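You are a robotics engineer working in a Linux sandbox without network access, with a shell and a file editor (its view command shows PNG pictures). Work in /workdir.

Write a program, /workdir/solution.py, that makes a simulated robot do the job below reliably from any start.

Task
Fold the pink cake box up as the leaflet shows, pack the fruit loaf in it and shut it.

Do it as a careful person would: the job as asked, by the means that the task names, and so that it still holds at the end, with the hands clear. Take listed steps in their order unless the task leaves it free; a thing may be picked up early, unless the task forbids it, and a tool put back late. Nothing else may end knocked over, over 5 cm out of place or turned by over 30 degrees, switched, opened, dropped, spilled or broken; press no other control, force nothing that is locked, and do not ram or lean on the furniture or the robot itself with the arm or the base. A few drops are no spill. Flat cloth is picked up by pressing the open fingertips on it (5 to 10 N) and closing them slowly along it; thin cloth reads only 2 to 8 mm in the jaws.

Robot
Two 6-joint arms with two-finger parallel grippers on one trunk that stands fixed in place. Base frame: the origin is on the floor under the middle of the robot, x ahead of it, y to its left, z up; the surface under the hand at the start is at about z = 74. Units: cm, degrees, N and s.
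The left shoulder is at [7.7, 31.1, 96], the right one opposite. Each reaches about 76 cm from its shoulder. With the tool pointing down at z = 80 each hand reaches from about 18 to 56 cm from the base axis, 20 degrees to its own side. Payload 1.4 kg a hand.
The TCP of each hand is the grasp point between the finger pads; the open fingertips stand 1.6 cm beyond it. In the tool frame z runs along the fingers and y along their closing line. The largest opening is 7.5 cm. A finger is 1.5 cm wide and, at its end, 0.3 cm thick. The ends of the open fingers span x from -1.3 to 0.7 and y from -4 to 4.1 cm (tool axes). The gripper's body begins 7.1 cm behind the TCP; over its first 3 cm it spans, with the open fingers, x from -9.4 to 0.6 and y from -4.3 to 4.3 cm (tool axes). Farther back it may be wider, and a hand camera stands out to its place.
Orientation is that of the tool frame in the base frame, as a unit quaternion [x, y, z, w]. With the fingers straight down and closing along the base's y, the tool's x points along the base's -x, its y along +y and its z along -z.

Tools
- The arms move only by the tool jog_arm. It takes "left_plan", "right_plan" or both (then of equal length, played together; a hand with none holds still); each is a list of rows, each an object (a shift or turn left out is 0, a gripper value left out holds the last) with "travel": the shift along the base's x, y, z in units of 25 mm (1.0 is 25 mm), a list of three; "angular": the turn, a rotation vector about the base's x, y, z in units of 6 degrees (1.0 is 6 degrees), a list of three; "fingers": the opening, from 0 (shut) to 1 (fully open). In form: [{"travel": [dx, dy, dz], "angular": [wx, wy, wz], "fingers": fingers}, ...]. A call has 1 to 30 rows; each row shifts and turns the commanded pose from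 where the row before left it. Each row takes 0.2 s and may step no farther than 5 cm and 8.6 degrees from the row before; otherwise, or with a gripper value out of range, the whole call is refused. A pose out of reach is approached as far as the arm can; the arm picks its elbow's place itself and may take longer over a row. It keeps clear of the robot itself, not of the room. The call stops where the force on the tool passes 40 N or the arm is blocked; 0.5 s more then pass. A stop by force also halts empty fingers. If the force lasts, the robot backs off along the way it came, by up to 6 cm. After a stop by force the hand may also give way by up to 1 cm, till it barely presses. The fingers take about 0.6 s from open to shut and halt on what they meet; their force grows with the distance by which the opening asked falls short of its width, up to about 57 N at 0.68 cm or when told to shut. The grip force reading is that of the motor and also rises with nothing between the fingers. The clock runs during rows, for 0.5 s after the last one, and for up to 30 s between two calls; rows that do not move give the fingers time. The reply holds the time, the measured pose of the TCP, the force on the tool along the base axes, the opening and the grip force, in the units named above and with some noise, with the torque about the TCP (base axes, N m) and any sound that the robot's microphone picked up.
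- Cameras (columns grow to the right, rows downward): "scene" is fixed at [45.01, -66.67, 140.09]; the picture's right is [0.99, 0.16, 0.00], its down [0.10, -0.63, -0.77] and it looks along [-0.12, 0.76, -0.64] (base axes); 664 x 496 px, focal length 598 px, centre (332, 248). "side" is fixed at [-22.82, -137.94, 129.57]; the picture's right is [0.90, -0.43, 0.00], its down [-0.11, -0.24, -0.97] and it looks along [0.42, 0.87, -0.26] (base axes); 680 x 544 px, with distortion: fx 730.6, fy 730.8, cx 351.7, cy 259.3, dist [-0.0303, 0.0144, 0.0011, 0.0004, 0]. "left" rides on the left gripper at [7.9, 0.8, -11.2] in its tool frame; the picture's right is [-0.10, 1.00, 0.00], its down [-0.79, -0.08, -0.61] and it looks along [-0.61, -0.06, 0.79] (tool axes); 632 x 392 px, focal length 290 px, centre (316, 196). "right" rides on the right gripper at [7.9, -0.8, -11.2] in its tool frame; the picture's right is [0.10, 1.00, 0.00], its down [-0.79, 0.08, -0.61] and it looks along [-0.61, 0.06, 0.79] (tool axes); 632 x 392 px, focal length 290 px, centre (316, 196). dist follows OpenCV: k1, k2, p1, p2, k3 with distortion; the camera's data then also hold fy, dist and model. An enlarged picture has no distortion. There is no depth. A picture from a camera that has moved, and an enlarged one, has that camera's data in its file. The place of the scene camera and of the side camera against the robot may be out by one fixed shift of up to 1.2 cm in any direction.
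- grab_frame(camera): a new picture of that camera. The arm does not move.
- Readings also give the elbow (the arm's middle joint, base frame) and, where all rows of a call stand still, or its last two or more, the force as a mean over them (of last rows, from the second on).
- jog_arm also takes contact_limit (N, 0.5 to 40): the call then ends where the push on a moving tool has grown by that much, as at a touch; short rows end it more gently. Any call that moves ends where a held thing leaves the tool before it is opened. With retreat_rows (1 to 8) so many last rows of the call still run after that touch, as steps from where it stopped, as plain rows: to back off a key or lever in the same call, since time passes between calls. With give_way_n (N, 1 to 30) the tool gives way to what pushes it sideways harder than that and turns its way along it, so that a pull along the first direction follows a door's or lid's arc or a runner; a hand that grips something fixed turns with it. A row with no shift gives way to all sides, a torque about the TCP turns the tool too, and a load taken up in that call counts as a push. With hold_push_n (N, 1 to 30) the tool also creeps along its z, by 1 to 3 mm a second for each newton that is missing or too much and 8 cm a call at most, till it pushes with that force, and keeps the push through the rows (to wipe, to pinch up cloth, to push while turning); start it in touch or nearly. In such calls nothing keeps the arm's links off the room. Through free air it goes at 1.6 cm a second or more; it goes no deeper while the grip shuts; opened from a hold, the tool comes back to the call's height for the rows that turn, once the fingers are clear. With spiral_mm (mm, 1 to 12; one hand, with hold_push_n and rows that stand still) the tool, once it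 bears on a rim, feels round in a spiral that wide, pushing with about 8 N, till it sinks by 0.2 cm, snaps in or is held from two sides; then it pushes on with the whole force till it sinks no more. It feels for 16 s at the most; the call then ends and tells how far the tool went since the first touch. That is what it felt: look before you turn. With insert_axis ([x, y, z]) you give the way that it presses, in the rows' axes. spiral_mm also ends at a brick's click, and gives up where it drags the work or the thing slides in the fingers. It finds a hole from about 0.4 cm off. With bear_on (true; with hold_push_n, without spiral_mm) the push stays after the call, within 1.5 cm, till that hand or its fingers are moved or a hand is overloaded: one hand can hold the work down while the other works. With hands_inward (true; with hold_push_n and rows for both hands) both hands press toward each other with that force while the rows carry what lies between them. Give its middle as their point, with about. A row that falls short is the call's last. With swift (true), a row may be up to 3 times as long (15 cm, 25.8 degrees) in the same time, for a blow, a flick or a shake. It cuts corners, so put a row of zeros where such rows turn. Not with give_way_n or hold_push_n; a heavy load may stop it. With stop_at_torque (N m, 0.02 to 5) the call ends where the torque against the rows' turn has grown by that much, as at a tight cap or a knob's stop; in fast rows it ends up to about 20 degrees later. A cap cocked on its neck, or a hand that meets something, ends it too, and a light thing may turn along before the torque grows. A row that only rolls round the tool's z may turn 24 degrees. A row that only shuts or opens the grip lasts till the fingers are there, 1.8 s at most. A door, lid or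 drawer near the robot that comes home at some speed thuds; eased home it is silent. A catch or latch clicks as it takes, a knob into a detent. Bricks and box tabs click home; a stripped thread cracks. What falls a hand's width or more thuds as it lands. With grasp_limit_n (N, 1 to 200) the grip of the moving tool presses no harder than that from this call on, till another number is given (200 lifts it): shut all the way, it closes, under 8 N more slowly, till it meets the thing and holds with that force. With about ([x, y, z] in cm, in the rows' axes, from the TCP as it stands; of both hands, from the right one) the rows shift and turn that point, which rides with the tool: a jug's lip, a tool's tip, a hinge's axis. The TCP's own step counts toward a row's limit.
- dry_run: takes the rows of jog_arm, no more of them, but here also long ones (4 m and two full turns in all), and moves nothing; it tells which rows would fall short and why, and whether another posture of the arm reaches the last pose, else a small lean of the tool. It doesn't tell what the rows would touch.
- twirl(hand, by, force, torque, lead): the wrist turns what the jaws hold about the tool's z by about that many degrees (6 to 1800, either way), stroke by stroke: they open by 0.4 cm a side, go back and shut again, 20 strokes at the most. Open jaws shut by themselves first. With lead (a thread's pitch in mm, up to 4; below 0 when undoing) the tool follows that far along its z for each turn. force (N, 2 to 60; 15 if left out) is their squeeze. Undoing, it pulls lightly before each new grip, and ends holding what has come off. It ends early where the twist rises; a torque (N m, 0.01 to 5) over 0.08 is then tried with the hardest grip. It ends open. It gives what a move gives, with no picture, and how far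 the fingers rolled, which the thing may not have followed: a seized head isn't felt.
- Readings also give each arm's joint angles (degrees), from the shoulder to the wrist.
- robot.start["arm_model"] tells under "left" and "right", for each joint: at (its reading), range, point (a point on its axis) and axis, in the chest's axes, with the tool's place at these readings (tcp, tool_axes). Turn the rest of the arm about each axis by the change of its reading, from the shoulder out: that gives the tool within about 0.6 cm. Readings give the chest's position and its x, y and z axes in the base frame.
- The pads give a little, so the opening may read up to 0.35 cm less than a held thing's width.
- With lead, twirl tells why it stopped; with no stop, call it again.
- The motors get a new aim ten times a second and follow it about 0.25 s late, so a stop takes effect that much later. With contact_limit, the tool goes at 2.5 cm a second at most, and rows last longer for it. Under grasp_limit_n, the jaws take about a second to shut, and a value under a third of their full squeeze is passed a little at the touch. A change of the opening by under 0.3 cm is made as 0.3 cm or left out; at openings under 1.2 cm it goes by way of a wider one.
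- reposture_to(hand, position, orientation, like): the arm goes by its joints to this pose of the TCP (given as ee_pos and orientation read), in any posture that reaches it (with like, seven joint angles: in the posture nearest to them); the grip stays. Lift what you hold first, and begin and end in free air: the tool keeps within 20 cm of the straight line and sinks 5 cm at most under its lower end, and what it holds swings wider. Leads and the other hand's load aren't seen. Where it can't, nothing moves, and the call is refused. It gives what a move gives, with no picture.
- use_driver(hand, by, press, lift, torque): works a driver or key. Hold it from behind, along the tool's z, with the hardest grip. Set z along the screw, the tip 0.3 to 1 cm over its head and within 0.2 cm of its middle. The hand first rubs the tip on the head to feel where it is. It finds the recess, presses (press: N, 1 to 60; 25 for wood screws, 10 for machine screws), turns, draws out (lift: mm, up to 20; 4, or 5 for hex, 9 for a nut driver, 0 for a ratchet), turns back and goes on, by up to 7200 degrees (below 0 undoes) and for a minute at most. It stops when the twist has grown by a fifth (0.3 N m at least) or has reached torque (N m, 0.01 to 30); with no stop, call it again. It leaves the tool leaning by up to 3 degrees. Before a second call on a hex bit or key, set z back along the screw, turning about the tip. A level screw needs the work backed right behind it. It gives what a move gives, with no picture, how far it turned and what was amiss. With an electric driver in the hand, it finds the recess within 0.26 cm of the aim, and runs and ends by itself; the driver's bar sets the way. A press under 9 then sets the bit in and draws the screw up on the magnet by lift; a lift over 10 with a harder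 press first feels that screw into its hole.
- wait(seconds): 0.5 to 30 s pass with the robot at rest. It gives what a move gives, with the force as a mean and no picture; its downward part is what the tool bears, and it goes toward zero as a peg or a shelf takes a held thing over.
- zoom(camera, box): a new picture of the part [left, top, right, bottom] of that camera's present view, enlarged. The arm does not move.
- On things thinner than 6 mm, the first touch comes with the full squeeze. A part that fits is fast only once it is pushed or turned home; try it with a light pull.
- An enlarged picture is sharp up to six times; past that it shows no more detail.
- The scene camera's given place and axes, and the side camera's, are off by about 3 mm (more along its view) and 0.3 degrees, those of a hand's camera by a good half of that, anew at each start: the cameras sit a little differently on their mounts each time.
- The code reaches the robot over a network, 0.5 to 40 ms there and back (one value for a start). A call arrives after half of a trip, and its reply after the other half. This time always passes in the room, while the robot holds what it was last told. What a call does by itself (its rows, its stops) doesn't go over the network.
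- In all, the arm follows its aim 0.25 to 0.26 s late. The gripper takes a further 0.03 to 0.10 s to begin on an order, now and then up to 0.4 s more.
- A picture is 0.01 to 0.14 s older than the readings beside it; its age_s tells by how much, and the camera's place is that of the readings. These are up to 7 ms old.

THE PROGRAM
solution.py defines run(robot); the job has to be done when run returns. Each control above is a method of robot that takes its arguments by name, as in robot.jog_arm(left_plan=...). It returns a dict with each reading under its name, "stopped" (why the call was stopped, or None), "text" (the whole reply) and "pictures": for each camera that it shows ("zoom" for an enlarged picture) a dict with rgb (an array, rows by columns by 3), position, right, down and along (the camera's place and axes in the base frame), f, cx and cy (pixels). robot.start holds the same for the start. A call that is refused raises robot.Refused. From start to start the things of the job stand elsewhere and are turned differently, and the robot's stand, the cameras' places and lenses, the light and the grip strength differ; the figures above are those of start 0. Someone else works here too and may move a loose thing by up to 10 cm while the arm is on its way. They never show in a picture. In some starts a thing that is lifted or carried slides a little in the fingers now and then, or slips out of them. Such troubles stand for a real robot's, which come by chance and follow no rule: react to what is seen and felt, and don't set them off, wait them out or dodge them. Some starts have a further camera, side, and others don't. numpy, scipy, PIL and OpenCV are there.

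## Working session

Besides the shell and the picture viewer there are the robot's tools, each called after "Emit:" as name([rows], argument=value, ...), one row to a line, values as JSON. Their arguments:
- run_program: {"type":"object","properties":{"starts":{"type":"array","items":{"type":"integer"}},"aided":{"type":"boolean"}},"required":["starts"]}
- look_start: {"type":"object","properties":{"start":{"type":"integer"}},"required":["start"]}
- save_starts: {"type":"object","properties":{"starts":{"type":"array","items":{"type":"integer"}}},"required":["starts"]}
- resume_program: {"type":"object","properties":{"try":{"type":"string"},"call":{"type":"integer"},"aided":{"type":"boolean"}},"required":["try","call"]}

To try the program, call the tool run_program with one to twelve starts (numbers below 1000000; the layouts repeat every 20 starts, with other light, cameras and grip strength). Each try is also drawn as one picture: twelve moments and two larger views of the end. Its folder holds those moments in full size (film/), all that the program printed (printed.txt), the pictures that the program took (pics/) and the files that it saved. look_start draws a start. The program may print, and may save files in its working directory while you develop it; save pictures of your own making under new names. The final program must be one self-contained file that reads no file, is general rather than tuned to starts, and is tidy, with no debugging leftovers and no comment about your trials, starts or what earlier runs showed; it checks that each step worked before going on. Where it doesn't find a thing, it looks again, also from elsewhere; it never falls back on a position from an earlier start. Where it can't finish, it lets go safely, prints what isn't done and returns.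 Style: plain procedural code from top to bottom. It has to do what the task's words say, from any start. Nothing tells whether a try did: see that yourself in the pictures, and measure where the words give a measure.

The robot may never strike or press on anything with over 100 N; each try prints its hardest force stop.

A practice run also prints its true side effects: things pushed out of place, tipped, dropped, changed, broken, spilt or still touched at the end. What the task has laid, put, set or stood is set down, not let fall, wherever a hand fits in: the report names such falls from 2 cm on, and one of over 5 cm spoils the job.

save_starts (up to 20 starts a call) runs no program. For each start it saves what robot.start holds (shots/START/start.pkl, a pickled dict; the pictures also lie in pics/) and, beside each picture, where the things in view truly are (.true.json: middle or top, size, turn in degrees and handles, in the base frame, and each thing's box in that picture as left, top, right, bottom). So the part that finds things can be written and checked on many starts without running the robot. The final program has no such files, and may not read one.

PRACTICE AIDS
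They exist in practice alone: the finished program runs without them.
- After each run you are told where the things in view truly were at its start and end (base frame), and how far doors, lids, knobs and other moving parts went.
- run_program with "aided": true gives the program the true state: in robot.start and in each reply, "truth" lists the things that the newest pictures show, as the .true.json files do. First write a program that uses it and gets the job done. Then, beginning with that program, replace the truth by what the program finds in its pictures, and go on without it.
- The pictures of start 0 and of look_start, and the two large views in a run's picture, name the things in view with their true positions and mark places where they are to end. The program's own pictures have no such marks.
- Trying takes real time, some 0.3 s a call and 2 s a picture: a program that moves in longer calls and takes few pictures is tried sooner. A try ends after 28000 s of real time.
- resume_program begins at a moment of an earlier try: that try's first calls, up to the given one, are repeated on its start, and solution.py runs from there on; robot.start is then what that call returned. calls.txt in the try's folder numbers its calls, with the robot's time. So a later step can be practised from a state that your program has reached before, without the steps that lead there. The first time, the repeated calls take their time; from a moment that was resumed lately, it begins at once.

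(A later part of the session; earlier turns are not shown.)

```bash
cd /workdir && cat src/task.py
```

```text
# ---------------------------------------------------------------- handling the box

DOWN = np.array([0.0, 0.0, -1.0])
FOR_SIDES, FOR_FRONT, FOR_BACK, FOR_LID = (39, -0.5, -90), (37.5, -5, 0), (36, -11, 0), (33, -2.3, -3)
FOR_BACK_EAR = {-1: (41, -9, -2), 1: FOR_BACK}
FOR_WING = {-1: (48.5, -10, 18), 1: (37, -13, 31)}


def other(hand):
    return HANDS[hand == 'left']


def named(part, s):
    return part + ('R' if s > 0 else 'L')


def cos(deg):
    return np.cos(np.radians(deg))


def sin(deg):
    return np.sin(np.radians(deg))


def require(fact, trouble):
    if not fact:
        raise Failed(trouble)


def opening(hand):
    return S['reading'][hand + '_width']


def swing(hand, x, y):
    """The azimuth from the hand's shoulder to a place."""
    foot = S['arm'][hand]['point'][0]
    return np.degrees(np.arctan2(y - foot[1], x - foot[0]))


def sided(s, point, facing, lean=0.0, toward=0.0, **options):
    """hand_at for the box's right side (s = 1), or its mirror image for the left (s = -1)."""
    if s < 0:
        point, facing, toward = np.array(point, float) * [-1, 1, 1], 180 - facing, 180 - toward
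    return hand_at(point, facing, lean, toward, **options)


def over(x, y, z, facing=180.0, lean=0.0, toward=0.0):
    """hand_at in the base frame."""
    return hand_at([x, y, z], facing, lean, toward, frame=pose(p=[0, 0, TABLE + CARD / 2]))


def aside(hand):
    return over(30, 24 if hand == 'left' else -28, 15)


def pinch_card(hand, what):
    grip(4, **{hand: 0})
    require(opening(hand) > 0.08, 'the fingers missed ' + what)


def press(hand, T, force):
    """Holds the card down with the shut fingertips."""
    move({hand: raised(T, 0.6)}, 6, free=True)
    move({hand: [T, T]}, 3, push={hand: [0 * DOWN, force * DOWN]})


def let_go(hand, dz):
    T = S['aim'][hand]
    move({hand: [T, raised(T, dz)]}, 8)
    loosen((0.3, 1))


def is_at(place, slack=1.0):
    return np.linalg.norm(S['x'][:2] - place[:2]) < slack and abs(wrap(S['x'][2] - place[2])) < 3 * slack


def find_box(views=()):
    """Looks for the box from above, with all cameras, and from other places if it isn't seen."""
    if views and locate_box(views):
        return
    for x, y, z in ((32, np.clip(S['x'][1], -5, 8), 16), (27, 2, 20), (30, 12, 16), (37, -3, 16)):
        travel({'left': over(x, y + 14, z), 'right': over(x, y - 14, z)}, z)
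        if locate_box([grab(name) for name in S['robot'].start['pictures']]):
            return
    raise Failed('the box is not to be seen')


def drag(tracks, force=11.0):
    """Presses shut fingertips on the card and draws it along: {hand: points on the table}."""
    paths = {h: [over(*p, CARD, 155 if h == 'left' else 180) for p in t] for h, t in tracks.items()}
    travel({h: raised(p[0], 1.7) for h, p in paths.items()}, 9, width={h: 0 for h in tracks})
    move({h: [p[0], p[0]] for h, p in paths.items()}, 3, push={h: [0 * DOWN, force * DOWN] for h in tracks})
    pushes = {}
    for h, t in tracks.items():
        d = np.diff(t, axis=0)
        pull = np.c_[0.56 * d / np.maximum(np.linalg.norm(d, axis=1), 0.05)[:, None], -np.ones(len(d))] * force
        pushes[h] = np.vstack([pull[0], pull])
    move(paths, 7, push=pushes)
    move({h: [p[-1], p[-1], raised(p[-1], 4)] for h, p in paths.items()}, 8,
         push={h: [force / 2 * DOWN, 0 * DOWN, 0 * DOWN] for h in tracks})


def place_blank():
    """Drags the flat blank to where both hands can work on it, turning it where it is clear of the things around."""
    middle = np.array([0, 3.0, 0])
    for attempt in range(12):
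        if is_at(FOR_SIDES, 1 + 0.1 * attempt):
            return
        centre, here, yaw = S['x'][:2].copy(), apply(box(), middle)[:2], S['x'][2]
        spin = wrap(FOR_SIDES[2] - yaw)
        there = apply(box_frame(*FOR_SIDES), middle)[:2] if abs(spin) < 35 else np.array([38.0, 2] if spin > 0 else [37.0, -1])
        if np.linalg.norm(centre - [38, 1]) > 8:
            hand = 'left' if centre[1] > 0 else 'right'
            start, spin = centre + [np.clip(31 - centre[0], 0, 6), 0], 0.0
            shift = np.array([min(38 - centre[0], 41 - start[0]), np.clip(centre[1], -3, 2) - centre[1]])
            there = here + shift
            travel({other(hand): aside(other(hand))})
            drag({hand: np.linspace(start, start + shift / 0.9, 5)})
        else:
            spin = np.clip(spin, -50, 50)
            lead, steps = np.radians(spin / 0.8), np.linspace(0, 1, 7)[:, None]
            spokes = (centre - here) @ [1, 1j] + 2.5 + np.array([10.5j, -10.5j]) * np.exp(-0.5j * lead)
            drag({h: here + steps * (there - here) / 0.85 + (spoke * np.exp(1j * lead * steps)).view(float)
                  for h, spoke in zip(HANDS, spokes)})
        S['x'][:3] = *(there - turn([0, 0, 1], yaw + spin)[:2, :2] @ middle[:2]), yaw + spin
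        find_box()
    raise Failed('the blank does not come to the working place')


def slide_held(hand, *stops):
    """Slides the gripped box through places (x, y, yaw) on the table."""
    hold = np.linalg.inv(box()) @ S['aim'][hand]
    stops = np.vstack([[*S['x'][:2], stops[0][2] + wrap(S['x'][2] - stops[0][2])], stops])
    move({hand: [box_frame(*p) @ hold for a, b in zip(stops, stops[1:]) for p in np.linspace(a, b, 5)[1:]]}, 8, free=True)
    settle(hand)
    S['x'][:3] = stops[-1]
    loosen((0.6, 3))


def carry_by_side(s, *stops):
    """Takes the box by the top of a side and slides it through places."""
    hand = 'right' if s > 0 else 'left'

    def at(z):
        return sided(s, [7.65 + 4.5 * cos(angle(named('side', s))), -2, z], -90)
    travel({hand: at(8), other(hand): aside(other(hand))}, 9, width={hand: 3})
    look(hand)
    move({hand: [at(7.5), at(3.8)]}, 6, free=True)
    pinch_card(hand, 'the side')
    slide_held(hand, *stops)
    grip(**{hand: 3})
    move({hand: at(9)}, 8, free=True)
    look(hand)


def on_wall(z):
    return hand_at([-2.6, -4.75, z], 180)


def hold_front(place=None):
    """Grips the finished front wall with the right hand and brings the box to a place."""
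    if not 0.6 < opening('right') < 1.2 or S['width']['right'] > 0:
        travel({'right': on_wall(8)}, 8, width={'right': 3})
        look('right')
        move({'right': [on_wall(7.5), on_wall(3.4)]}, 6, free=True)
        settle('right')
        grip(4, right=0)
        require(0.6 < opening('right') < 1.2, 'the fingers missed the front wall')
    if place and not is_at(place):
        if angle('back') > 15:
            travel({'left': over(31, 16, 19, 180, 12, 120)}, 19)
        slide_held('right', place)
        look('right')


def leave_front():
    grip(right=3)
    move({'right': [on_wall(8), hand_at([-2.6, -21, 12], 180)]}, 12, free=True)


# ---------------------------------------------------------------- the leaflet's steps

def survey(**ranges):
    travel({'right': sided(1, [12, -4, 14], -85), 'left': sided(-1, [12, -4, 14], -85)})
    look('left', 'right', **ranges)


def ready_for_sides():
    standing = [s for s in (1, -1) if angle(named('side', s)) > 70]
    if not is_at(FOR_SIDES, 2.2):
        carry_by_side(standing[0], FOR_SIDES) if standing else place_blank()


def holding_base(s, z):
    return sided(s, [-2.8, -3, z], -87, 21, 200)


def lift_side(s, hand, holder):
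    """Breaks a flat side's crease: the pad of an open finger bears on the cut edge and carries it up by friction,
    while the other hand holds the base down."""
    ref = TIP - [0, 2 * s, 0]

    def at(x, z):
        return sided(s, [7.65 + x, -3.4, z], -90, 15, 0, ref=ref)
    travel({holder: holding_base(s, 7), hand: at(5.95, 7)}, 8, width={holder: 0, hand: 4})
    look('left', 'right')
    move({holder: holding_base(s, 2), hand: at(5.95, 2)}, 8, free=True)
    press(holder, holding_base(s, 0.25), 21)
    out, held = s * box()[:3, 0], S['push'][holder]
    move({hand: [at(5.95, 0)] * 2}, 3, push={hand: [0 * DOWN, 4 * DOWN]}, ref=ref)
    move({hand: at(5.3, 0), holder: S['aim'][holder]}, 1, push={hand: 3 * DOWN - 16 * out, holder: held + 7.3 * out}, ref=ref)
    path, forces = [], []
    for a in np.linspace(0, 60, 11)[1:]:
        along, normal = cos(a) * out - sin(a) * DOWN, -sin(a) * out - cos(a) * DOWN
        path.append(at(5.3 * cos(a) + 0.1 * sin(a), CARD / 2 + 5.3 * sin(a) - 0.1 * cos(a)))
        forces.append(-np.interp(a, [24, 60], [16, 11]) * along + np.interp(a, [0, 12, 30], [0, 2.6, 5]) * normal)
    move({hand: path}, 3, push={hand: forces}, ref=ref, rest=10)
    move({hand: at(5.3, 5.3), holder: S['aim'][holder]}, push={holder: held}, ref=ref)


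def fold_side(s):
    """Lifts a side, pushes it well past upright and holds it there, so that it springs back to upright."""
    name, hand = named('side', s), 'right' if s > 0 else 'left'
    holder = other(hand)

    def at(x, z):
        return sided(s, [x, -3, z], -90, 40, 0) @ hinge(TIP, [0, 1, 0], -20)
    ready_for_sides()
    if angle(name) < 14:
        lift_side(s, hand, holder)
    else:
        travel({holder: holding_base(s, 2), hand: at(14.2, 4.5)}, 8, width={holder: 0, hand: 0})
        press(holder, holding_base(s, 0.25), 22)
    move({hand: [at(14.2, 4.5), at(14.2, 0.9)]}, width={hand: 0}, free=True)
    turns = (11, 25, 45, 65, 85, 105, 122, 133, 139)
    arc = [at(7.65 + r * cos(a), CARD / 2 + r * sin(a)) for a, r in zip(turns, np.interp(turns, [85, 139], [4.1, 3.3]))]
    move({hand: arc}, 7, push={hand: [np.interp(a, [105, 139], [0, 10]) * box()[:3, :3] @ [-s * sin(a), 0, cos(a)] for a in turns]})
    wait(12)
    move({hand: arc[-2:3:-1] + [at(10.5, 6.5)]}, 8)
    expect(6, **{name: 85, named('fear', s): -6, named('bear', s): -6})
    let_go(holder, 6)
    survey(**{name: (0, 110)})
    require(angle(name) > 76, 'the side stays at %.0f degrees' % angle(name))


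def fold_front_ear(s):
    """Takes a front ear by its top and turns it in, past square, as it springs back."""
    name, hand = named('fear', s), 'right' if s > 0 else 'left'
    holder, now = other(hand), angle(name)

    def at(a, z=3.4, place=None):
        place = a if place is None else place
        return sided(s, [7.65 - 3.7 * sin(place), -4.82 - 3.7 * cos(place), z], 90 - a, 25, 90 - a)

    def spot(z):
        return sided(s, [-3.1, 9.4, z], -108, 17, 194)
    ready_for_sides()
    first = max(now, next((a for a in range(30, 70, 3) if reaches(hand, at(a - 3, 8, 0), at(a - 3, 3.4, a))), 70))
    travel({holder: spot(7), hand: at(first, 7.5, now)}, 8, width={holder: 0, hand: 7.5})
    look('left', 'right')
    move({holder: spot(2), hand: at(first, 7, now)}, 8, free=True)
    press(holder, spot(0.25), 16)
    move({hand: at(first, place=now)}, 6, free=True)
    move({hand: at(first)}, 3, width={hand: 1.5})
    pinch_card(hand, 'the ear')
    move({hand: [at(a) for a in np.linspace(first, 150, 11)[1:]]}, 5)
    wait(8)
    move({hand: [at(a) for a in np.linspace(150, 90, 6)[1:]]}, 6)
    grip(**{hand: 2})
    expect(6, **{name: 88})
    move({hand: at(90, 8)}, 8)
    let_go(holder, 6)
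    travel({holder: sided(s, [-12, 2, 14], -95)})
    survey(**{name: (-40, 110)})
    require(angle(name) > 74, 'the ear stays at %.0f degrees' % angle(name))


def turn_to_front():
    if not is_at(FOR_FRONT, 2):
        carry_by_side(1, *[p for p in ((35, -5, -80), (33, -6, -15)) if p[2] > wrap(S['x'][2])], FOR_FRONT)
    require(is_at(FOR_FRONT, 2), 'the box slipped in the fingers')


def pusher(y, z, width=0.0, lean=40.0):
    """The pose in which the inner fingertip is at this place before the front wall, the hand leaning outward."""
    return hand_at([-2.6, y, z], 180, lean, -90, TIP + [0, width / 2, 0])


def tipped(deg):
    """The box's frame when it is tipped forward over its front crease."""
    return box() @ hinge([0, -5.2, -CARD / 2], [1, 0, 0], deg)


def crease_front():
    """Tips the tray forward by an ear, which bends the front crease against the table and leaves the front wall raised."""
    def at(z):
        return hand_at([-4.2, -4.82, z], 180)
    travel({'right': at(8), 'left': aside('left')}, 9, width={'right': 3})
    look('right')
    move({'right': [at(7.5), at(2.8)]}, 6, free=True)
    pinch_card('right', 'the ear')
    path = [tipped(deg) @ np.linalg.inv(box()) @ S['aim']['right'] for deg in np.linspace(0, 55, 6)]
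    move({'right': path}, 8, push={'right': 8 * DOWN})
    wait(4)
    move({'right': path[-2::-1]}, 8, push={'right': np.outer([6, 4, 2, 1, 0], DOWN)})
    grip(right=2)
    move({'right': [at(8), at(10)]}, 8, free=True)
    expect(6, front=25)
    loosen((0.5, 2))


def roll_front():
    """Pushes the front wall upright, then rolls the inner wall over with one finger while the other backs the wall.
    The finger pushes close to the two creases, so that the strip between them bends over first."""
    def roll(a, top, r, lean, force):
        y = -5.15 + 0.68 * sin(top) + r * sin(a) - CARD / 2 * cos(a)
        z = 5.44 + 0.68 * cos(top) + r * cos(a) + CARD / 2 * sin(a)
        width = (y + 5.3) / cos(lean) + np.interp(a, [90, 135], [1, 0])
        move({'right': pusher(y, z, width, lean)}, 2, width={'right': width},
             push={'right': force * box()[:3, :3] @ [0, max(0, cos(a)), -sin(a)]})
        expect(4, front=90, top=top, inner=a - top)

    def spot(z):
        return hand_at([-3, 2.9, z], 180, 35, 95)
    travel({'left': spot(7), 'right': pusher(-18, 8)}, 10, width={'left': 0, 'right': 0})
    look('left', 'right', front=(0, 70))
    require(angle('front') > 14, 'the front wall stays flat')
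    move({'left': spot(1.5), 'right': pusher(-17, 2.5)}, 8, free=True)
    press('left', spot(0.25), 20)
    move({'right': [pusher(-5.15 - r * cos(a), r * sin(a)) for a, r in ((22, 8), (50, 7.6), (70, 7.5), (91, 7.5))]}, 6)
    for step in ((30, 19, 2.4, 40, 10), (55, 44, 2.4, 36, 10), (80, 69, 2.5, 32, 10), (100, 87, 2.6, 28, 12)):
        roll(*step)
    let_go('left', 1)
    move({'left': [hand_at([-3, 7, 7], 180, 33, 95), hand_at([-3, 16, 10], 180)]}, free=True)
    for step in ((118, 88, 2.6, 18, 13), (135, 88, 2.7, 8, 11), (150, 88, 3.2, 0, 8), (152, 88, 4.3, 0, 6), (155, 88, 5.3, 0, 5)):
        roll(*step)
    move({'right': pusher(-3.3, 0.3, 3.0, 0)}, 2, width={'right': 3.0}, push={'right': 6 * DOWN})
    require(tip('right')[2] < 2, 'the inner wall does not roll over')


def lock_front():
    """Squeezes the double wall gently, till the tabs find their slots, then presses on its top till both have clicked."""
    for _ in range(4):
        move({'right': on_wall(1.3)}, 2, width={'right': 2.0})
        for width in (1.65, 1.3, 0.95, 0.6, 1.3, 3):
            grip(2, right=width)
        expect(3, front=90, top=80, inner=100, sideL=89, sideR=89, fearL=90, fearR=90)
        loosen((0.5, 2))
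        move({'right': on_wall(7.5)}, 6, free=True)
        grip(right=0)
        look('right')
        press('right', on_wall(5.7), 20)
        move({'right': [on_wall(5.7), on_wall(7.5), on_wall(7.5)]}, 8, width={'right': [0, 0, 3]})
        if S['clicks'] >= 2:
            expect(1, front=90, top=89, inner=91)
            return
        move({'right': on_wall(0.3)}, 6, free=True)
    raise Failed('the tabs do not click into their slots')


def fold_front():
    turn_to_front()
    crease_front()
    roll_front()
    lock_front()


def fold_back_ear(s):
    """Pushes a back ear round with the left fingertips, well past square."""
    name, path, push = named('bear', s), [], []
    hold_front(FOR_BACK_EAR[s])
    now = angle(name)
    for a in np.linspace(now - 22, 143 if now < 40 else 155, 10):
        along, normal = np.array([-sin(a), cos(a)]), np.array([cos(a), sin(a)])
        p = np.array([7.65, 4.82]) + np.interp(a, [0, 150], [4.3, 3.2]) * along + [1.5, 0.5] * normal
        path.append(hand_at([s * p[0], p[1], 3.8], 180, 52, 100.5 + 5.5 * s))
        push.append(box()[:3, :2] @ (-normal * [s, 1]) * 3.5 * (a > now))
    travel({'left': path[0]}, 7.5, width={'left': 0})
    move({'left': path}, 6, push={'left': push})
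    wait(8)
    move({'left': path[:2:-1] + [raised(path[3], 4)]}, 8)
    expect(6, **{name: 88})
    look('left', 'right', **{name: (-40, 120)})
    require(78 < angle(name) < 112, 'the ear stays at %.0f degrees' % angle(name))


def above_lid():
    return hand_at([-7.5, 12, 21], 180, 17, 105)


def survey_lid(**ranges):
    travel({'left': above_lid()}, 20, width={'left': 7.5})
    look('left', 'right', **ranges)


def raise_back():
    """Tips the tray up by its front wall, so that the left hand gets under the lid and can push the back wall upright."""
    def behind(tip_by, a, r):
        return hand_at(apply(np.linalg.inv(box()) @ tipped(tip_by), [-2, 5.15 + r * cos(a), r * sin(a)]), 180, 55, 111)
    hold_front(FOR_BACK)
    hold = np.linalg.inv(box()) @ S['aim']['right']
    travel({'left': hand_at([-2, 14, 8], 180, 55, 111)}, 8, width={'left': 0})
    move({'left': hand_at([-2, 27, 8], 180, 55, 111)}, 18, free=True)
    move({'right': [tipped(t) @ hold for t in (0, 10, 20, 30, 38)]}, 8, free=True)
    steps = ((38, -22, 19), (38, -8, 16), (28, 14, 16), (14, 36, 15.5), (0, 60, 14), (0, 75, 11), (0, 88, 9), (0, 97, 9))
    move({'right': [tipped(t) @ hold for t, _, _ in steps], 'left': [behind(*step) for step in steps]}, 8)
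    wait(8)
    move({'left': [behind(0, 70, 11), behind(0, 40, 15), behind(0, 25, 20)]}, 8)
    grip(right=3)
    move({'right': on_wall(8)}, 8, free=True)
    expect(5, back=47)
    loosen((0.5, 2), lid=2)
    survey_lid(back=(0, 70))
    require(angle('back') > 32, 'the back wall stays at %.0f degrees' % angle('back'))


def fold_wing(s):
    """Grips a wing's front edge and rolls it far over, so that it springs back to square."""
    name = named('wing', s)

    def at(back, wing, y=16.3):
        F = panel_frames(box(), {'back': back, 'lid': angle('lid'), name: wing})[name]
        return hand_at([3.3, 0, CARD / 2], 180, 5, 0, frame=F @ pose([[s, 0, 0], [0, 0, 1], [0, -s, 0]], [7.22 * s, y, 0]))
    hold_front(FOR_WING[s])
    first, last = max(angle(name), 12), 158 if angle(name) < 40 else 164
    travel({'left': at(angle('back'), first, 23)}, 20, width={'left': 5})
    look('left', 'right')
    back = angle('back')
    move({'left': [at(back, first, 23), at(back, first)]}, 6, free=True)
    pinch_card('left', 'the wing')
    move({'left': [at(back - 3, a) for a in np.linspace(first, last, 14)[1:]]}, 6)
    wait(8)
    move({'left': [at(back - 3, a) for a in np.linspace(last, 92, 6)[1:]]}, 6)
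    grip(left=3)
    move({'left': at(back - 3, 92, 24)}, 8, free=True)
    expect(5, flap=-5, **{name: 92})
    loosen((0.3, 1), back=4)
    survey_lid(back=(20, 60), **{name: (0, 110)})
    require(angle(name) > 85, 'the wing stays at %.0f degrees' % angle(name))


def fold_flap():
    """Grips the flap and folds it just past square: it has to keep its spring, which holds the lid shut."""
    def at(back, flap, r=1.3):
        F = panel_frames(box(), {'back': back, 'lid': angle('lid'), 'flap': flap})['flap']
        return hand_at([-1, 0, r + CARD / 2], 180, 12, 180, frame=F @ pose(turn([1, 0, 0], -90), [0, 19.8, 0]))
    hold_front(FOR_LID)
    first = max(angle('flap'), 0)
    travel({'left': at(angle('back'), first, 6.5)}, 18, width={'left': 6})
    look('left', 'right')
    back = angle('back')
    move({'left': [at(back, first, 6.5), at(back, first)]}, 6, free=True)
    pinch_card('left', 'the flap')
    leave_front()
    move({'left': [at(*p) for p in np.linspace((back, first), (24, 108), 10)[1:]]}, 6)
    wait(8)
    move({'left': [at(*p) for p in np.linspace((24, 108), (back, 63), 5)[1:]]}, 6)
    grip(left=3)
    move({'left': at(back, 63, 7)}, 8, free=True)
    expect(5, flap=62)
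    loosen((1, 3), back=3)
    travel({'left': above_lid()}, 20, width={'left': 7.5})
    travel({'right': on_wall(10)}, 10)
    look('left', 'right', back=(20, 60), flap=(0, 90))
    require(angle('flap') > 48, 'the flap stays at %.0f degrees' % angle('flap'))


def lid_frame(lid):
    """The lid's frame when it has turned so far from lying flat open: the back wall rises first."""
    return panel_frames(box(), {'back': min(lid, 90), 'lid': max(lid - 90, 0)})['lid']


def on_lid(F, y, z, slant, finger, tilt):
    """The left hand's pose with one fingertip at a place in the lid's frame F. The fingers slant against the lid,
    and the hand tilts toward the robot."""
    ref = TIP + [0.6, finger, 0]
    return hand_at([0, y, z], 180, 90 + slant, 90, ref, F) @ hinge(ref, [0, 1, 0], -tilt)


def on_flap(F, flap, r, slant, gap, tilt):
    """The left hand's pose and opening with one fingertip on the flap, r from its crease, and the other a gap off the lid."""
    z = CARD / 2 * (1 - cos(flap)) + r * sin(flap)
    width = z / cos(slant) + gap
    return on_lid(F, 19.8 + r * cos(flap) + CARD / 2 * sin(flap), z, slant, -width / 2, tilt), width


def shut_lid():
    """Takes the corner of lid and flap between the open fingers, bends the flap in, brings it down inside the front wall
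    and presses the lid home."""
    def bring(lid, flap, r, slant, gap, force):
        T, width = on_flap(lid_frame(lid), flap, r, slant, gap, tilt)
        along = min(lid, 118)
        move({'left': T}, 4, width={'left': width}, push={'left': box()[:3, 1:3] @ [-force * cos(along), -force * sin(along)]})
        if lid > 130:
            settle('left', within=0.2)
        expect(5, back=min(lid, 88), lid=max(lid - 88, 0), flap=flap)
    hold_front(FOR_LID)
    tilt = next((t for t in range(15, 30, 2) if reaches('left', on_flap(lid_frame(158), 124, 2.9, 46, 0, t - 3)[0])), 30)
    T, width = on_flap(frames()['lid'], angle('flap') - 45, 4.2, 22, 3, tilt)
    travel({'left': T}, 18, width={'left': width})
    look('left', 'right')
    T, width = on_flap(frames()['lid'], angle('flap') - 4, 3.1, 24, 2.5, tilt)
    move({'left': T}, 4, width={'left': width}, free=True)
    for step in ((56, 78, 3.1, 26, 2, 1.7), (66, 92, 3.1, 30, 0.8, 3), (75, 98, 3.1, 32, 0.3, 3.3)):
        bring(*step)
    leave_front()
    travel({'right': over(36, -32, 14)}, 12)
    for step in ((92, 100, 3.1, 32, 0, 3.5), (107, 100, 3.1, 33, 0, 3.5), (122, 102, 3.1, 35, 0, 3.5),
                 (140, 114, 3.0, 40, 0, 3.3), (149, 125, 2.9, 42, 0, 3.2), (158, 124, 2.9, 46, 0, 3.2)):
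        bring(*step)
    path = [on_lid(lid_frame(lid), 15.3, 0, slant, 2.9, tilt) for lid, slant in ((161, 66), (163, 85), (172, 94), (182, 104))]
    move({'left': path}, 3, width={'left': 5.8}, push={'left': np.outer([3, 3.5, 6, 10], DOWN)}, ref=TIP + [0.6, 2.9, 0])
    wait(8)
    let_go('left', 9)
    expect(3, back=88, lid=92, flap=88)
    loosen((0.6, 2))
    travel({'left': hand_at([0, 16, 15], 175, 15, 100), 'right': hand_at([0, -12, 13], 180)}, 13)
    look('left', 'right', lid=(40, 96))
    require(angle('back') + angle('lid') > 172, 'the lid does not stay shut')


# ---------------------------------------------------------------- the loaf

PARKING = (50.0, -25.5)


def find_loaf():
    """Where the loaf lies (x, y, yaw), by the camera that shows it best; the hands look about for it if none does."""
    for x, y in ((None, None), (33, -18), (28, -2), (30, -32), (42, -24)):
        if x:
            travel({'right': over(x, y, 17), 'left': aside('left')}, 17)
        seen = [see_loaf(grab(name)) for name in S['robot'].start['pictures'] if name != 'left' or x]
        seen = min(filter(None, seen), key=lambda s: s[3], default=None)
        if seen and seen[3] < 5:
            return seen[:3]
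    raise Failed('the loaf is not to be seen')


def loaf_frame(x, y, yaw, z=0.0):
    return pose(turn([0, 0, 1], yaw), [x, y, TABLE + CARD / 2 + z])


def take_loaf(x, y, yaw):
    """Goes over the loaf, looking till it lies still between the open fingers, and grips it lightly across its middle.
    Returns where it lies and the hand's pose in that frame."""
    for _ in range(6):
        home = swing('right', x, y) + 180
        yaw = home + (yaw - home + 90) % 180 - 90
        holds = [hand_at([0.6, 0, 0.8 + 0.03 * lean], 0, lean, home - yaw, frame=pose(p=[0, 0, CARD / 2])) for lean in range(0, 40, 5)]
        hold = next((H for H in holds if reaches('right', *(loaf_frame(x, y, yaw, z) @ H for z in (0, 9)))), holds[-1])
        travel({'right': loaf_frame(x, y, yaw, 7) @ hold}, 8.5, width={'right': 7.5})
        settle('right')
        seen = see_loaf(grab('right')) or (*find_loaf(), 9)
        spin = (seen[2] - yaw + 90) % 180 - 90
        moved = np.hypot(seen[0] - x, seen[1] - y) + abs(spin) / 10
        x, y, yaw = seen[0], seen[1], yaw + spin
        if moved < 1.5 and seen[3] < 3:
            break
    else:
        raise Failed('the loaf is not seen clearly')
    move({'right': [loaf_frame(x, y, yaw, z) @ hold for z in (4, 0)]}, 6, free=True)
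    settle('right')
    grip(9, right=0, grasp_limit_n=3.5)
    holding_loaf()
    return (x, y, yaw), hold


def holding_loaf():
    S['loaded'] = 3 < opening('right') < 5.8
    require(S['loaded'], 'the loaf is not in the fingers')


def put_loaf(T, width):
    holding_loaf()
    move({'right': T}, 5, free=True)
    grip(4, right=width, grasp_limit_n=200)
    S['loaded'] = False
    move({'right': raised(T, 8)}, 7, free=True)


def park_loaf():
    """Sets the loaf down at the far right, clear of the folding."""
    place = find_loaf()
    if np.hypot(place[0] - PARKING[0], place[1] - PARKING[1]) < 2.5:
        return
    (x, y, yaw), hold = take_loaf(*place)
    upright = hold[2, 2] < -0.999
    goal = (*PARKING, 180 if upright else yaw + swing('right', *PARKING) - swing('right', x, y))
    move({'right': [loaf_frame(x, y, yaw, 1.3) @ hold, loaf_frame(*goal, 1.3) @ hold]}, 8, free=True)
    put_loaf(loaf_frame(*goal, 0.1) @ hold, 7.5)
    seen = see_loaf(grab('right'))
    require(seen and np.hypot(seen[0] - PARKING[0], seen[1] - PARKING[1]) < 3, 'the loaf is not where it was put')


def loaf_is_in():
    travel({'right': hand_at([0, 0, 9.5], 180)}, 9, width={'right': 7.5})
    seen = see_loaf(look('right')[0], CARD)
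    if not seen:
        return False
    x, y, _ = apply(np.linalg.inv(box()), [*seen[:2], TABLE])
    return abs(x) < 2.3 and abs(y) < 2.2 and seen[3] < 4


def pack_loaf():
    def inside(z):
        return loaf_frame(*apply(box(), [0, 0.1, 0])[:2], S['x'][2] + 180, z) @ hold
    travel({'left': aside('left')}, 19)
    (x, y, yaw), hold = take_loaf(*find_loaf())
    near = loaf_frame(*apply(box(), [1, -11.5, 0])[:2], S['x'][2] + 180, 1.5) @ hold
    move({'right': [loaf_frame(x, y, yaw, 1.5) @ hold, near]}, 8, free=True)
    holding_loaf()
    move({'right': [raised(near, 5.5), inside(7)]}, 8, free=True)
    settle('right')
    put_loaf(inside(0.4), 5.7)
    require(loaf_is_in(), 'the loaf does not lie in the box')


# ---------------------------------------------------------------- the job

def clear_hands():
    """Sets down what is carried, opens the fingers and draws both hands back."""
    for hand in HANDS:
        take_over(hand)
    if S['loaded']:
        drop = max(0.0, apply(tool('right'), TIP)[2] - TABLE - 1.2)
        attempt(move, {'right': raised(S['aim']['right'], -drop)}, 3, contact_limit=10)
        S['loaded'] = False
    attempt(grip, 4, grasp_limit_n=200, **{h: min(opening(h) + 2, 7.5) for h in HANDS})
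    for hand in HANDS:
        for shift in (-3 * S['aim'][hand][:3, 2], -3 * S['aim'][hand][:3, 2], -4 * DOWN, -4 * DOWN):
            if apply(S['aim'][hand], TIP)[2] < TABLE + 17:
                attempt(move, {hand: pose(p=shift) @ S['aim'][hand]}, 8)


def attempt(action, *arguments, **options):
    """Does an action; returns what went wrong, or None."""
    try:
        action(*arguments, **options)
    except (Failed, S['robot'].Refused) as trouble:
        return str(trouble) or 'the robot refused'


def begin():
    pictures = S['robot'].start['pictures']
    for hand in HANDS:
        calibrate_mount(hand, pictures[hand])
    find_box([view_of(name, pic) for name, pic in pictures.items()])
    for hand in HANDS:
        S['aim'][hand] = tool(hand)


STEPS = [('find the blank', begin), ('put the loaf aside', park_loaf), ('place the blank', place_blank),
         ('fold the right side up', fold_side, 1), ('fold the left side up', fold_side, -1),
         ('turn the right front ear in', fold_front_ear, 1), ('turn the left front ear in', fold_front_ear, -1),
         ('fold and lock the front wall', fold_front),
         ('turn the left back ear in', fold_back_ear, -1), ('turn the right back ear in', fold_back_ear, 1),
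         ('fold the back wall up', raise_back),
         ('fold the left wing in', fold_wing, -1), ('fold the right wing in', fold_wing, 1), ('fold the flap in', fold_flap),
         ('pack the loaf', pack_loaf), ('shut the lid', shut_lid)]


def do_step(action, *arguments):
    """Does a step, with a fresh look and a new try when it goes wrong. Returns the last trouble, or None."""
    trouble = attempt(action, *arguments)
    for _ in range(4):
        if not trouble:
            break
        clear_hands()
        trouble = attempt(find_box) or attempt(action, *arguments)
    return trouble


def run(robot):
    start_estimate()
    start_motion(robot)
    for k, (what, *step) in enumerate(STEPS):
        trouble = do_step(*step)
        if trouble:
            clear_hands()
            print('Could not %s: %s. Not done: %s.' % (what, trouble, ', '.join(s[0] for s in STEPS[k:])))
            return
    print('The box is folded, packed and shut.')
```

```bash
cd /workdir && cat src/move.py
```

```text
# ---------------------------------------------------------------- moving the arms

TIP = np.array([0.0, 0.0, 1.6])
STIFFNESS = np.array([80.0, 80, 80, 10, 10, 10])


class Failed(Exception):
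    """A step can't be done."""


def start_motion(robot):
    r = robot.start
    S.update(robot=robot, reading=r, arm={h: load_arm(r, h) for h in HANDS}, width={h: r[h + '_width'] for h in HANDS},
             lag={h: np.array([[0.45, 1.6, 1.1, 1.1, 0.45, 0.6], [-0.45, -1.9, -1.3, -1.3, -0.45, -0.6]]) for h in HANDS},
             clicks=0, loaded=False, command={}, goal={}, aim={}, way={}, run={}, push={}, strain={})
    for h in HANDS:
        take_over(h)


def joints(hand):
    return inverse(S['arm'][hand], read_pose(S['reading'], hand), read_joints(S['reading'], hand))[0]


def take_over(hand):
    """Starts the hand's command afresh from where it stands."""
    S['command'][hand], S['goal'][hand] = joints(hand), joints(hand)
    S['aim'][hand], S['way'][hand], S['run'][hand] = tool(hand), np.zeros(6), np.zeros(6)
    S['push'][hand], S['strain'][hand] = np.zeros(3), np.zeros(6)


def strain(hand, q, force, ref):
    """By how many degrees the soft joints must be led for a point of the hand to push with a force."""
    T, J, _ = forward(S['arm'][hand], q, True)
    torque = np.degrees(J[:3]).T @ force + J[3:].T @ np.cross(T[:3, :3] @ ref, force)
    return np.degrees(torque / 100 / STIFFNESS)


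def solve(hand, T, q):
    """The joint readings at which the hand truly has this pose, or None."""
    arm = S['arm'][hand]
    for _ in range(3):
        last = q
        q, miss = inverse(arm, nudged(T, -error_basis(hand, q) @ S['x'][ERROR_AT[hand]]), q)
        if np.abs(q - last).max() < 1:
            break
    room = np.minimum(q - arm['range'][:, 0], arm['range'][:, 1] - q)
    return q if miss < 0.01 and (room > [3, 3, 8, 3, 3, 3]).all() else None


def between(A, B, t):
    return pose(Rot.from_rotvec(t * rotvec(B[:3, :3] @ A[:3, :3].T), degrees=True).as_matrix() @ A[:3, :3],
                A[:3, 3] + t * (B[:3, 3] - A[:3, 3]))


def rows_between(hand, start, end, count=None):
    """The equal rows from one joint command to another; as few as the step limits allow unless a count is given."""
    A, B = forward(S['arm'][hand], start), forward(S['arm'][hand], end)
    shift, spin = B[:3, 3] - A[:3, 3], rotvec(B[:3, :3] @ A[:3, :3].T)
    n = count or int(max(np.linalg.norm(shift) / 4.8, np.linalg.norm(spin) / 8.4)) + 1
    return [{'travel': (shift / n / 2.5).tolist(), 'angular': (spin / n / 6).tolist()} for _ in range(n)]


def send(commands, widths, **options):
    """Plays joint commands ({hand: list}) and finger openings ({hand: list}) as rows.
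    The robot stops whenever card or cake leaves a grip; then the rest is played and the caller checks the grip."""
    count, done, slips = len(next(iter(commands.values()))), 0, 0
    commands = {h: commands.get(h, [S['command'][h]] * count) for h in HANDS}
    while done < count:
        rows, steps, last = {h: [] for h in HANDS}, [], dict(S['command'])
        for i in range(done, count):
            n = max(len(rows_between(h, last[h], commands[h][i])) for h in HANDS)
            if steps and len(steps) + n > 30:
                break
            for h in HANDS:
                fingers = {'fingers': float(np.clip(widths[h][i] / 7.5, 0, 1))} if h in widths else {}
                rows[h] += [{**row, **fingers} for row in rows_between(h, last[h], commands[h][i], n)]
                last[h] = commands[h][i]
            steps += [i] * n
        r = S['reading'] = S['robot'].jog_arm(left_plan=rows['left'], right_plan=rows['right'], **options)
        S['clicks'] += sum(line.count('click') for line in r['text'].splitlines() if line.startswith('heard'))
        trouble = r['stopped'] or next((k + ': ' + str(r[k]) for k in r if 'out of reach' in k), None)
        if not trouble:
            S['command'], done = last, steps[-1] + 1
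        elif 'left the tool' in trouble and slips < 6:
            row = re.search(r'row (\d+)', trouble)
            S['command'], slips = {h: joints(h) for h in HANDS}, slips + 1
            done = steps[min(int(row[1]), len(steps)) - 1 if row else -1]
        else:
            for h in HANDS:
                take_over(h)
            raise Failed(trouble)
    S['width'].update({h: w[-1] for h, w in widths.items()})


def follow(goals, widths=None, strains=None, free=False, rest=1, **options):
    """Leads the arms through joint goals, each command ahead of its goal by the joint's friction."""
    commands, widths = {}, {h: list(w) + [w[-1]] * rest for h, w in (widths or {}).items()}
    for h, path in goals.items():
        commands[h], c = [], S['command'][h]
        for q, lead in zip(path, strains[h] if strains else np.zeros((len(path), 6))):
            d = q - S['goal'][h]
            give = d + 0.05 * (lead - S['strain'][h])
            way = np.where(np.abs(give) > 0.01, np.sign(give), S['way'][h])
            c = np.where(way == S['way'][h], c + d - S['strain'][h], q + np.where(way > 0, *S['lag'][h])) + lead
            S['strain'][h] = lead
            S['run'][h] = np.where(way == S['way'][h], S['run'][h], 0) + np.abs(d)
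            S['goal'][h], S['way'][h] = q, way
            commands[h].append(c)
        commands[h] += [c] * rest
    send(commands, widths, **options)
    for h in goals if free else ():
        lead = S['command'][h] - joints(h)
        for j in np.nonzero(S['run'][h] > 1.5)[0]:
            lag = S['lag'][h][int(S['way'][h][j] < 0)]
            lag[j] += 0.4 * np.clip(lead[j] - lag[j], -1, 1)


def move(paths, speed=12.0, width=None, push=None, ref=TIP, **options):
    """Moves the hands together along straight lines through true poses ({hand: pose or list})."""
    paths = {h: [S['aim'][h]] + (p if isinstance(p, list) else [p]) for h, p in paths.items()}
    goals, widths = {h: [] for h in paths}, {h: [] for h in width or {}}
    opening = {h: [S['width'][h]] + list(np.broadcast_to(w, len(paths[h]) - 1)) for h, w in (width or {}).items()}
    forces = {h: np.vstack([S['push'][h], np.broadcast_to((push or {}).get(h, np.zeros(3)), (len(p) - 1, 3))])
              for h, p in paths.items()}
    strains = {h: [] for h in paths}
    for k in range(len(next(iter(paths.values()))) - 1):
        far = max(max(np.linalg.norm(p[k + 1][:3, 3] - p[k][:3, 3]) / (0.2 * speed), np.linalg.norm(forces[h][k + 1] - forces[h][k]) / 4,
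                      np.linalg.norm(rotvec(p[k + 1][:3, :3] @ p[k][:3, :3].T)) / min(7.0, 1.2 * speed)) for h, p in paths.items())
        n = max(1, int(far + 0.999))
        for h, p in paths.items():
            for t in np.arange(1, n + 1) / n:
                q = solve(h, between(p[k], p[k + 1], t), goals[h][-1] if goals[h] else S['goal'][h])
                if q is None:
                    raise Failed('the %s hand does not reach %s' % (h, p[k + 1][:3, 3].round(1)))
                goals[h].append(q)
                strains[h].append(strain(h, q, forces[h][k] + t * (forces[h][k + 1] - forces[h][k]), ref))
                if h in widths:
                    widths[h].append(opening[h][k] + t * (opening[h][k + 1] - opening[h][k]))
    for h, p in paths.items():
        S['aim'][h], S['push'][h] = p[-1], forces[h][-1]
    follow(goals, widths, strains, **options)


def settle(*hands, within=0.1):
    """Corrects free hands till they are where they are meant to be."""
    for _ in range(3):
        commands = {}
        for h in hands:
            T, A = tool(h), S['aim'][h]
            if np.linalg.norm(apply(T, TIP) - apply(A, TIP)) > within or np.linalg.norm(rotvec(T[:3, :3] @ A[:3, :3].T)) > 1.2:
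                q = solve(h, A, S['goal'][h])
                if q is None:
                    continue
                miss = q - joints(h)
                way = np.where(np.abs(miss) > 0.08, np.sign(miss), S['way'][h])
                c = np.where(way == S['way'][h], S['command'][h] + miss, q + np.where(way > 0, *S['lag'][h]) + S['strain'][h])
                S['goal'][h], S['way'][h], S['run'][h] = q, way, np.zeros(6)
                commands[h] = [c] * 2
        if not commands:
            return
        send(commands, {})


def grip(rest=3, **widths):
    options = {k: widths.pop(k) for k in list(widths) if k not in HANDS}
    send({h: [S['command'][h]] * rest for h in widths}, {h: [w] * rest for h, w in widths.items()}, **options)


def posture(hand, T):
    """Joint readings for a pose, whatever the arm's present posture."""
    foot = S['arm'][hand]['point'][0]
    swing = np.degrees(np.arctan2(T[1, 3] - foot[1], T[0, 3] - foot[0]))
    for roll in (0, -80, 80):
        q = solve(hand, T, np.array([swing, 30, 90, 50, 90, roll]))
        if q is not None:
            return q
    return None


def reaches(hand, *poses):
    return all(posture(hand, T) is not None for T in poses)


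def travel(targets, height=8.0, width=None, speed=18.0):
    """Takes free hands up, over at a height above the table (or as high as they reach), and down to poses."""
    def lifted(hand, T):
        lift = max(0.0, TABLE + height - apply(T, TIP)[2])
        return next((raised(T, dz) for dz in np.linspace(lift, 0, 8) if reaches(hand, raised(T, dz))), T)
    for h, T in targets.items():
        if not reaches(h, T):
            raise Failed('the %s hand does not reach %s' % (h, T[:3, 3].round(1)))
    move({h: lifted(h, S['aim'][h]) for h in targets}, speed, free=True)
    above = {h: lifted(h, T) for h, T in targets.items()}
    ends = {h: posture(h, T) for h, T in above.items()}
    n = int(max(np.abs((q - S['goal'][h]) / [4, 4, 5, 6, 6, 7]).max() for h, q in ends.items())) + 1
    follow({h: np.linspace(S['goal'][h], q, n + 1)[1:] for h, q in ends.items()},
           {h: np.linspace(S['width'][h], w, n + 1)[1:] for h, w in (width or {}).items()}, free=True)
    S['aim'].update(above)
    if any(not np.allclose(above[h], T) for h, T in targets.items()):
        move(targets, min(speed, 10), free=True)


def wait(seconds):
    S['reading'] = S['robot'].wait(seconds=seconds)


def hand_at(point, facing, lean=0.0, toward=0.0, ref=TIP, frame=None):
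    """The tool pose, in the box's frame, with its point ref at the given point (z from the table), its camera side
    turned to the azimuth facing, and its body leaning by lean degrees to the azimuth toward."""
    R = turn([-np.sin(np.radians(toward)), np.cos(np.radians(toward)), 0], lean) @ turn([0, 0, 1], facing) @ np.diag([1.0, -1, -1])
    return (box() if frame is None else frame) @ pose(R, np.asarray(point, float) - [0, 0, CARD / 2] - R @ ref)


def raised(T, dz):
    return pose(p=[0, 0, dz]) @ T


def tip(hand, ref=TIP):
    """Where a point of the hand is, in the box's frame with z from the table."""
    return apply(np.linalg.inv(box()) @ tool(hand), ref) + [0, 0, CARD / 2]
```

```bash
cd /workdir && cat src/dev.py && cat mk.sh lg.sh && for s in 8 13 15 17; do echo "=== $s"; grep -n "TROUBLE" runs/069_start$s/log.txt | grep -v "left the tool" | cut -c1-400; done
```

```text
# ---- dev overlay (never part of the final program)
import pickle, time, sys, os, traceback, contextlib
np.set_printoptions(precision=2, suppress=True, linewidth=200)
NAMES={'front wall':'front','wall top':'top','inner wall':'inner','back wall':'back','lid':'lid','lid flap':'flap','right side':'sideR','left side':'sideL','right lid wing':'wingR','left lid wing':'wingL','right front ear':'fearR','left front ear':'fearL','right back ear':'bearR','left back ear':'bearL'}
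DEV={'n':0,'depth':0,'last':{},'box':None,'loaf':None,'truth':{},'snap':(),'views':[],'stop':99,'resume':None,'retry':True,'keep':True}
def things(): return DEV['truth']
def true_angles(): return {NAMES[n[14:]]:t['now'] for n,t in things().items() if n[14:] in NAMES and 'now' in t}
def true_box():
    t=things().get('pink cake box'); return t and np.array([*t['centre'][:2],t['yaw']])
def true_loaf():
    t=things().get('fruit loaf'); return t and np.array([*t['centre'][:2],t['yaw'],t['centre'][2]-TABLE])
def say(tag,*hands):
    r=S['reading']; a=true_angles()
    s='%s #%d t%.0f '%(tag,S['robot'].n,r['clock'])+' '.join('%s %.0f'%(k,v) for k,v in sorted(a.items()) if abs(v-DEV['last'].get(k,0))>1.5)
    DEV['last'].update({k:v for k,v in a.items() if abs(v-DEV['last'].get(k,0))>1.5})
    if 'lock_front' in tag: s+=' <%.1f %.1f %.1f>'%(a['front'],a['top'],a['inner'])
    for key,now in (('box',true_box()),('loaf',true_loaf())):
        if now is not None and (DEV[key] is None or np.abs((now-DEV[key])*([1,1,0.3,1][:len(now)])).max()>0.25):
            DEV[key]=now; s+=' | %s %s'%(key,now.round(1))
    t=things().get('pink cake box')
    if t and t.get('tilt',0)>3: s+=' tilt %.0f'%t['tilt']
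    for h in hands:
        A=S['aim'][h];T=tool(h)
        s+=' | %s tip %s off %s F %s w %.2f'%(h[0],tip(h).round(1),((apply(T,TIP)-apply(A,TIP))@box()[:3,:3]).round(1),(np.array(r[h+'_force'])@box()[:3,:3]).round(0),r[h+'_width'])
    print(re.sub(r'\[ ','[',re.sub(r' +',' ',s)))
def draw(view,x,scale=1):
    im=cv2.resize(view['pic']['rgb'],None,fx=scale,fy=scale,interpolation=cv2.INTER_CUBIC)
    hid=cv2.resize(view['hidden'].astype(np.uint8),im.shape[1::-1])>0
    im[hid,2]=np.minimum(im[hid,2].astype(int)+50,255)
    R,t,ok=match_outline(view,frames(x),3)
    for r,o in zip(R,ok):
        cv2.circle(im,tuple(np.round(((r[4:6]+0.5)*scale-0.5)*4).astype(int)),5,(0,255,0) if o else (0,80,255),-1,cv2.LINE_AA,2)
    return im
def keep(tag,v,overlay=False):
    DEV['n']+=1
    cv2.imwrite('s%03d_%s.jpg'%(DEV['n'],tag),(draw(v,S['x']) if overlay else v['pic']['rgb'])[:,:,::-1])
def snap(tag,*names,radius=15):
    for n in names: keep(tag+'_'+n,_grab(n,box()[:3,3]+[0,0,3],radius))
def state(): return {k:v for k,v in S.items() if k!='robot'}
class Counted:
    def __init__(s,robot): s._r=robot; s.n=0; s.start=robot.start; s.Refused=robot.Refused; s.take(robot.start)
    def take(s,r): DEV['truth'].update({t['name']:t for t in r.get('truth',[])})
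    def __getattr__(s,k):
        f=getattr(s._r,k)
        def g(**kw):
            s.n+=1
            r=f(**kw); s.take(r)
            for l in r['text'].split('\n'):
                if k in('jog_arm','wait') and not l.startswith(('head pan','left_','right_','clock','chest','left joints','right joints','truth','[','{',' ')): print('  NOTE',s.n,l[:160])
            return r
        return g
def where(depth=2):
    f=sys._getframe(depth)
    while f.f_code.co_name in ('attempt','<listcomp>','<genexpr>','<dictcomp>'): f=f.f_back
    return '%s:%d'%(f.f_code.co_name,f.f_lineno)
def traced(f,hands):
    def g(*a,**k):
        DEV['depth']+=1
        try: return f(*a,**k)
        finally:
            DEV['depth']-=1
            if not DEV['depth']: say(' %s %s'%(f.__name__[0],where()),*hands(a,k))
    return g
move=traced(move,lambda a,k:a[0]); travel=traced(travel,lambda a,k:()); grip=traced(grip,lambda a,k:[h for h in k if h in HANDS]); wait=traced(wait,lambda a,k:())
_grab,_look,_locate,_see_loaf,_attempt=grab,look,locate_box,see_loaf,attempt
def grab(*a,**k):
    v=_grab(*a,**k); DEV['views'].append(v); return v
def report(tag,views,before,extra):
    b=true_box(); t=true_angles(); e=S['x'][:3]-b if b is not None else np.zeros(3); e[2]=wrap(e[2])
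    print('LOOK %d %s #%d agree %s err %s '%(DEV['n']+1,tag,S['robot'].n,' '.join('%d/%d'%tally([v],S['x']) for v in views),e.round(1))+' '.join('%s %.0f/%.0f'%(k,angle(k),v) for k,v in sorted(t.items()) if abs(angle(k)-v)>3.5),'cpu %.1f'%(time.process_time()-DEV['t0']))
    if DEV['keep']:
        pickle.dump({'tag':tag,'before':before,'extra':extra,'truth':(b,t),'arm':S['arm'],'views':[{**{k:v[k] for k in ('name','read','basis') if k in v},'pic':{**v['pic'],'rgb':cv2.imencode('.jpg',v['pic']['rgb'],[1,95,cv2.IMWRITE_JPEG_SAMPLING_FACTOR,cv2.IMWRITE_JPEG_SAMPLING_FACTOR_444])[1]}} for v in views]},open('l%03d.pkl'%(DEV['n']+1),'wb'))
    for v in views: keep(tag.split(':')[0]+'_'+v['name'],v,True)
def look(*a,**k):
    DEV['views']=[]; before=S['x'].copy(),S['P'].copy(); DEV['t0']=time.process_time(); tag=where()
    try: return _look(*a,**k)
    finally: report(tag,DEV['views'],before,k)
def locate_box(views):
    before=S['x'].copy(),S['P'].copy(); DEV['t0']=time.process_time()
    ok=_locate(views); report('locate:%s'%ok,views,before,None); return ok
def see_loaf(view,*a):
    s=_see_loaf(view,*a); t=true_loaf()
    print('LOAF',DEV['n']+1,view['name'],s and np.round(s,1),'err',s and t is not None and np.round([s[0]-t[0],s[1]-t[1],(s[2]-t[2]+90)%180-90],1)); keep('loaf_'+view['name'],view)
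    return s
def attempt(action,*a,**k):
    trouble=_attempt(action,*a,**k)
    if trouble:
        print('TROUBLE',action.__name__,a if action.__name__ not in('move','grip') else '',trouble,'#%d'%S['robot'].n)
        if not DEV['retry']: snap('trouble',*[n for n in S['robot'].start['pictures'] if n!='scene']); raise SystemExit
    return trouble
def checkpoint(name):
    pickle.dump((state(),S['robot'].n,S['robot'].start,{k:DEV[k] for k in ('truth','last')}),open('cp_%s.pkl'%name,'wb'))
def restore(robot,path):
    s,robot.n,robot.start,d=pickle.load(open(path,'rb')); S.update(s); DEV.update(d); S['robot']=robot
def main(robot):
    first=0
    if DEV['resume']:
        path,first=glob_one(robot.start); restore(robot,path)
    else:
        start_estimate(); start_motion(robot)
    for k,(what,*step) in enumerate(STEPS):
        if k<first: continue
        if k>=DEV['stop']: checkpoint(k); print('STOP %d #%d t%.0f'%(k,robot.n,S['reading']['clock'])); break
        checkpoint(k); print('STEP %d %s #%d t%.0f'%(k,what,robot.n,S['reading']['clock']))
        trouble=do_step(*step)
        if trouble:
            clear_hands(); print('GAVE UP',what,trouble); break
    else: print('FINISHED')
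    print('END',' '.join('%s %.0f'%kv for kv in sorted(true_angles().items())),'box',true_box(),'loaf',true_loaf(),'t%.0f'%S['reading']['clock'])
def glob_one(start):
    import glob
    best=None
    for log in glob.glob('/workdir/runs/%03d_*/log.txt'%DEV['resume']):
        for m in re.finditer(r'^(?:STEP|STOP) (\d+) .*?t(\d+)$',open(log).read(),re.M):
            if abs(int(m[2])-start['clock'])<6:
                path=log.replace('log.txt','cp_%s.pkl'%m[1]); r=pickle.load(open(path,'rb'))[0]['reading']
                d=sum(np.abs(np.array(r[h+'_ee_pos'])-start[h+'_ee_pos']).sum() for h in HANDS)+0.001*abs(r['clock']-start['clock'])
                if best is None or d<best[0]: best=d,path,int(m[1])
    print('RESUME',best)
    return best[1:]
def run(robot):
    with open('log.txt','w',buffering=1) as f, contextlib.redirect_stdout(f):
        try: main(Counted(robot))
        except SystemExit: pass
        except Exception: print(traceback.format_exc()[-1200:])
#!/bin/bash
# mk.sh final | mk.sh 'python lines for the dev build'
cd /workdir; cat src/kin.py src/model.py src/see.py src/est.py src/find.py src/move.py src/task.py > build.py
if [ "$1" != final ]; then cat src/dev.py >> build.py; echo -e "$1" >> build.py; [ -n "$2" ] && cat "$2" >> build.py; fi
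python3 -m py_compile build.py && cp build.py solution.py
#!/bin/bash
# lg.sh run [pattern] : summary of logs
cd /workdir; for d in runs/$1*; do echo "== $d"; grep -E "${2:-LOOK|NOTE|TROUBLE|Trace|Error|STOP|GAVE|END|STEP}" $d/log.txt | sed -E 's/  */ /g; s/ cpu [0-9.]+//; s/\[ /[/g' | cut -c1-${W:-170}; done
=== 8
100:TROUBLE fold_front_ear (1,) stopped in row 8 (left hand): the arm was blocked; the commanded pose is now the measured one #142
=== 13
233:TROUBLE fold_wing (1,) left hand out of reach, approached as far as the arm can: row 1 (row 1: the arm can't take that pose from this posture; short by 0.0 cm and 3.0 degrees) #315
=== 15
263:TROUBLE fold_wing (1,) left hand out of reach, approached as far as the arm can: row 1 (row 1: the arm can't take that pose from this posture; short by 0.0 cm and 3.0 degrees) #348
=== 17
165:TROUBLE fold_back_ear (1,) the ear stays at 19 degrees #208
```

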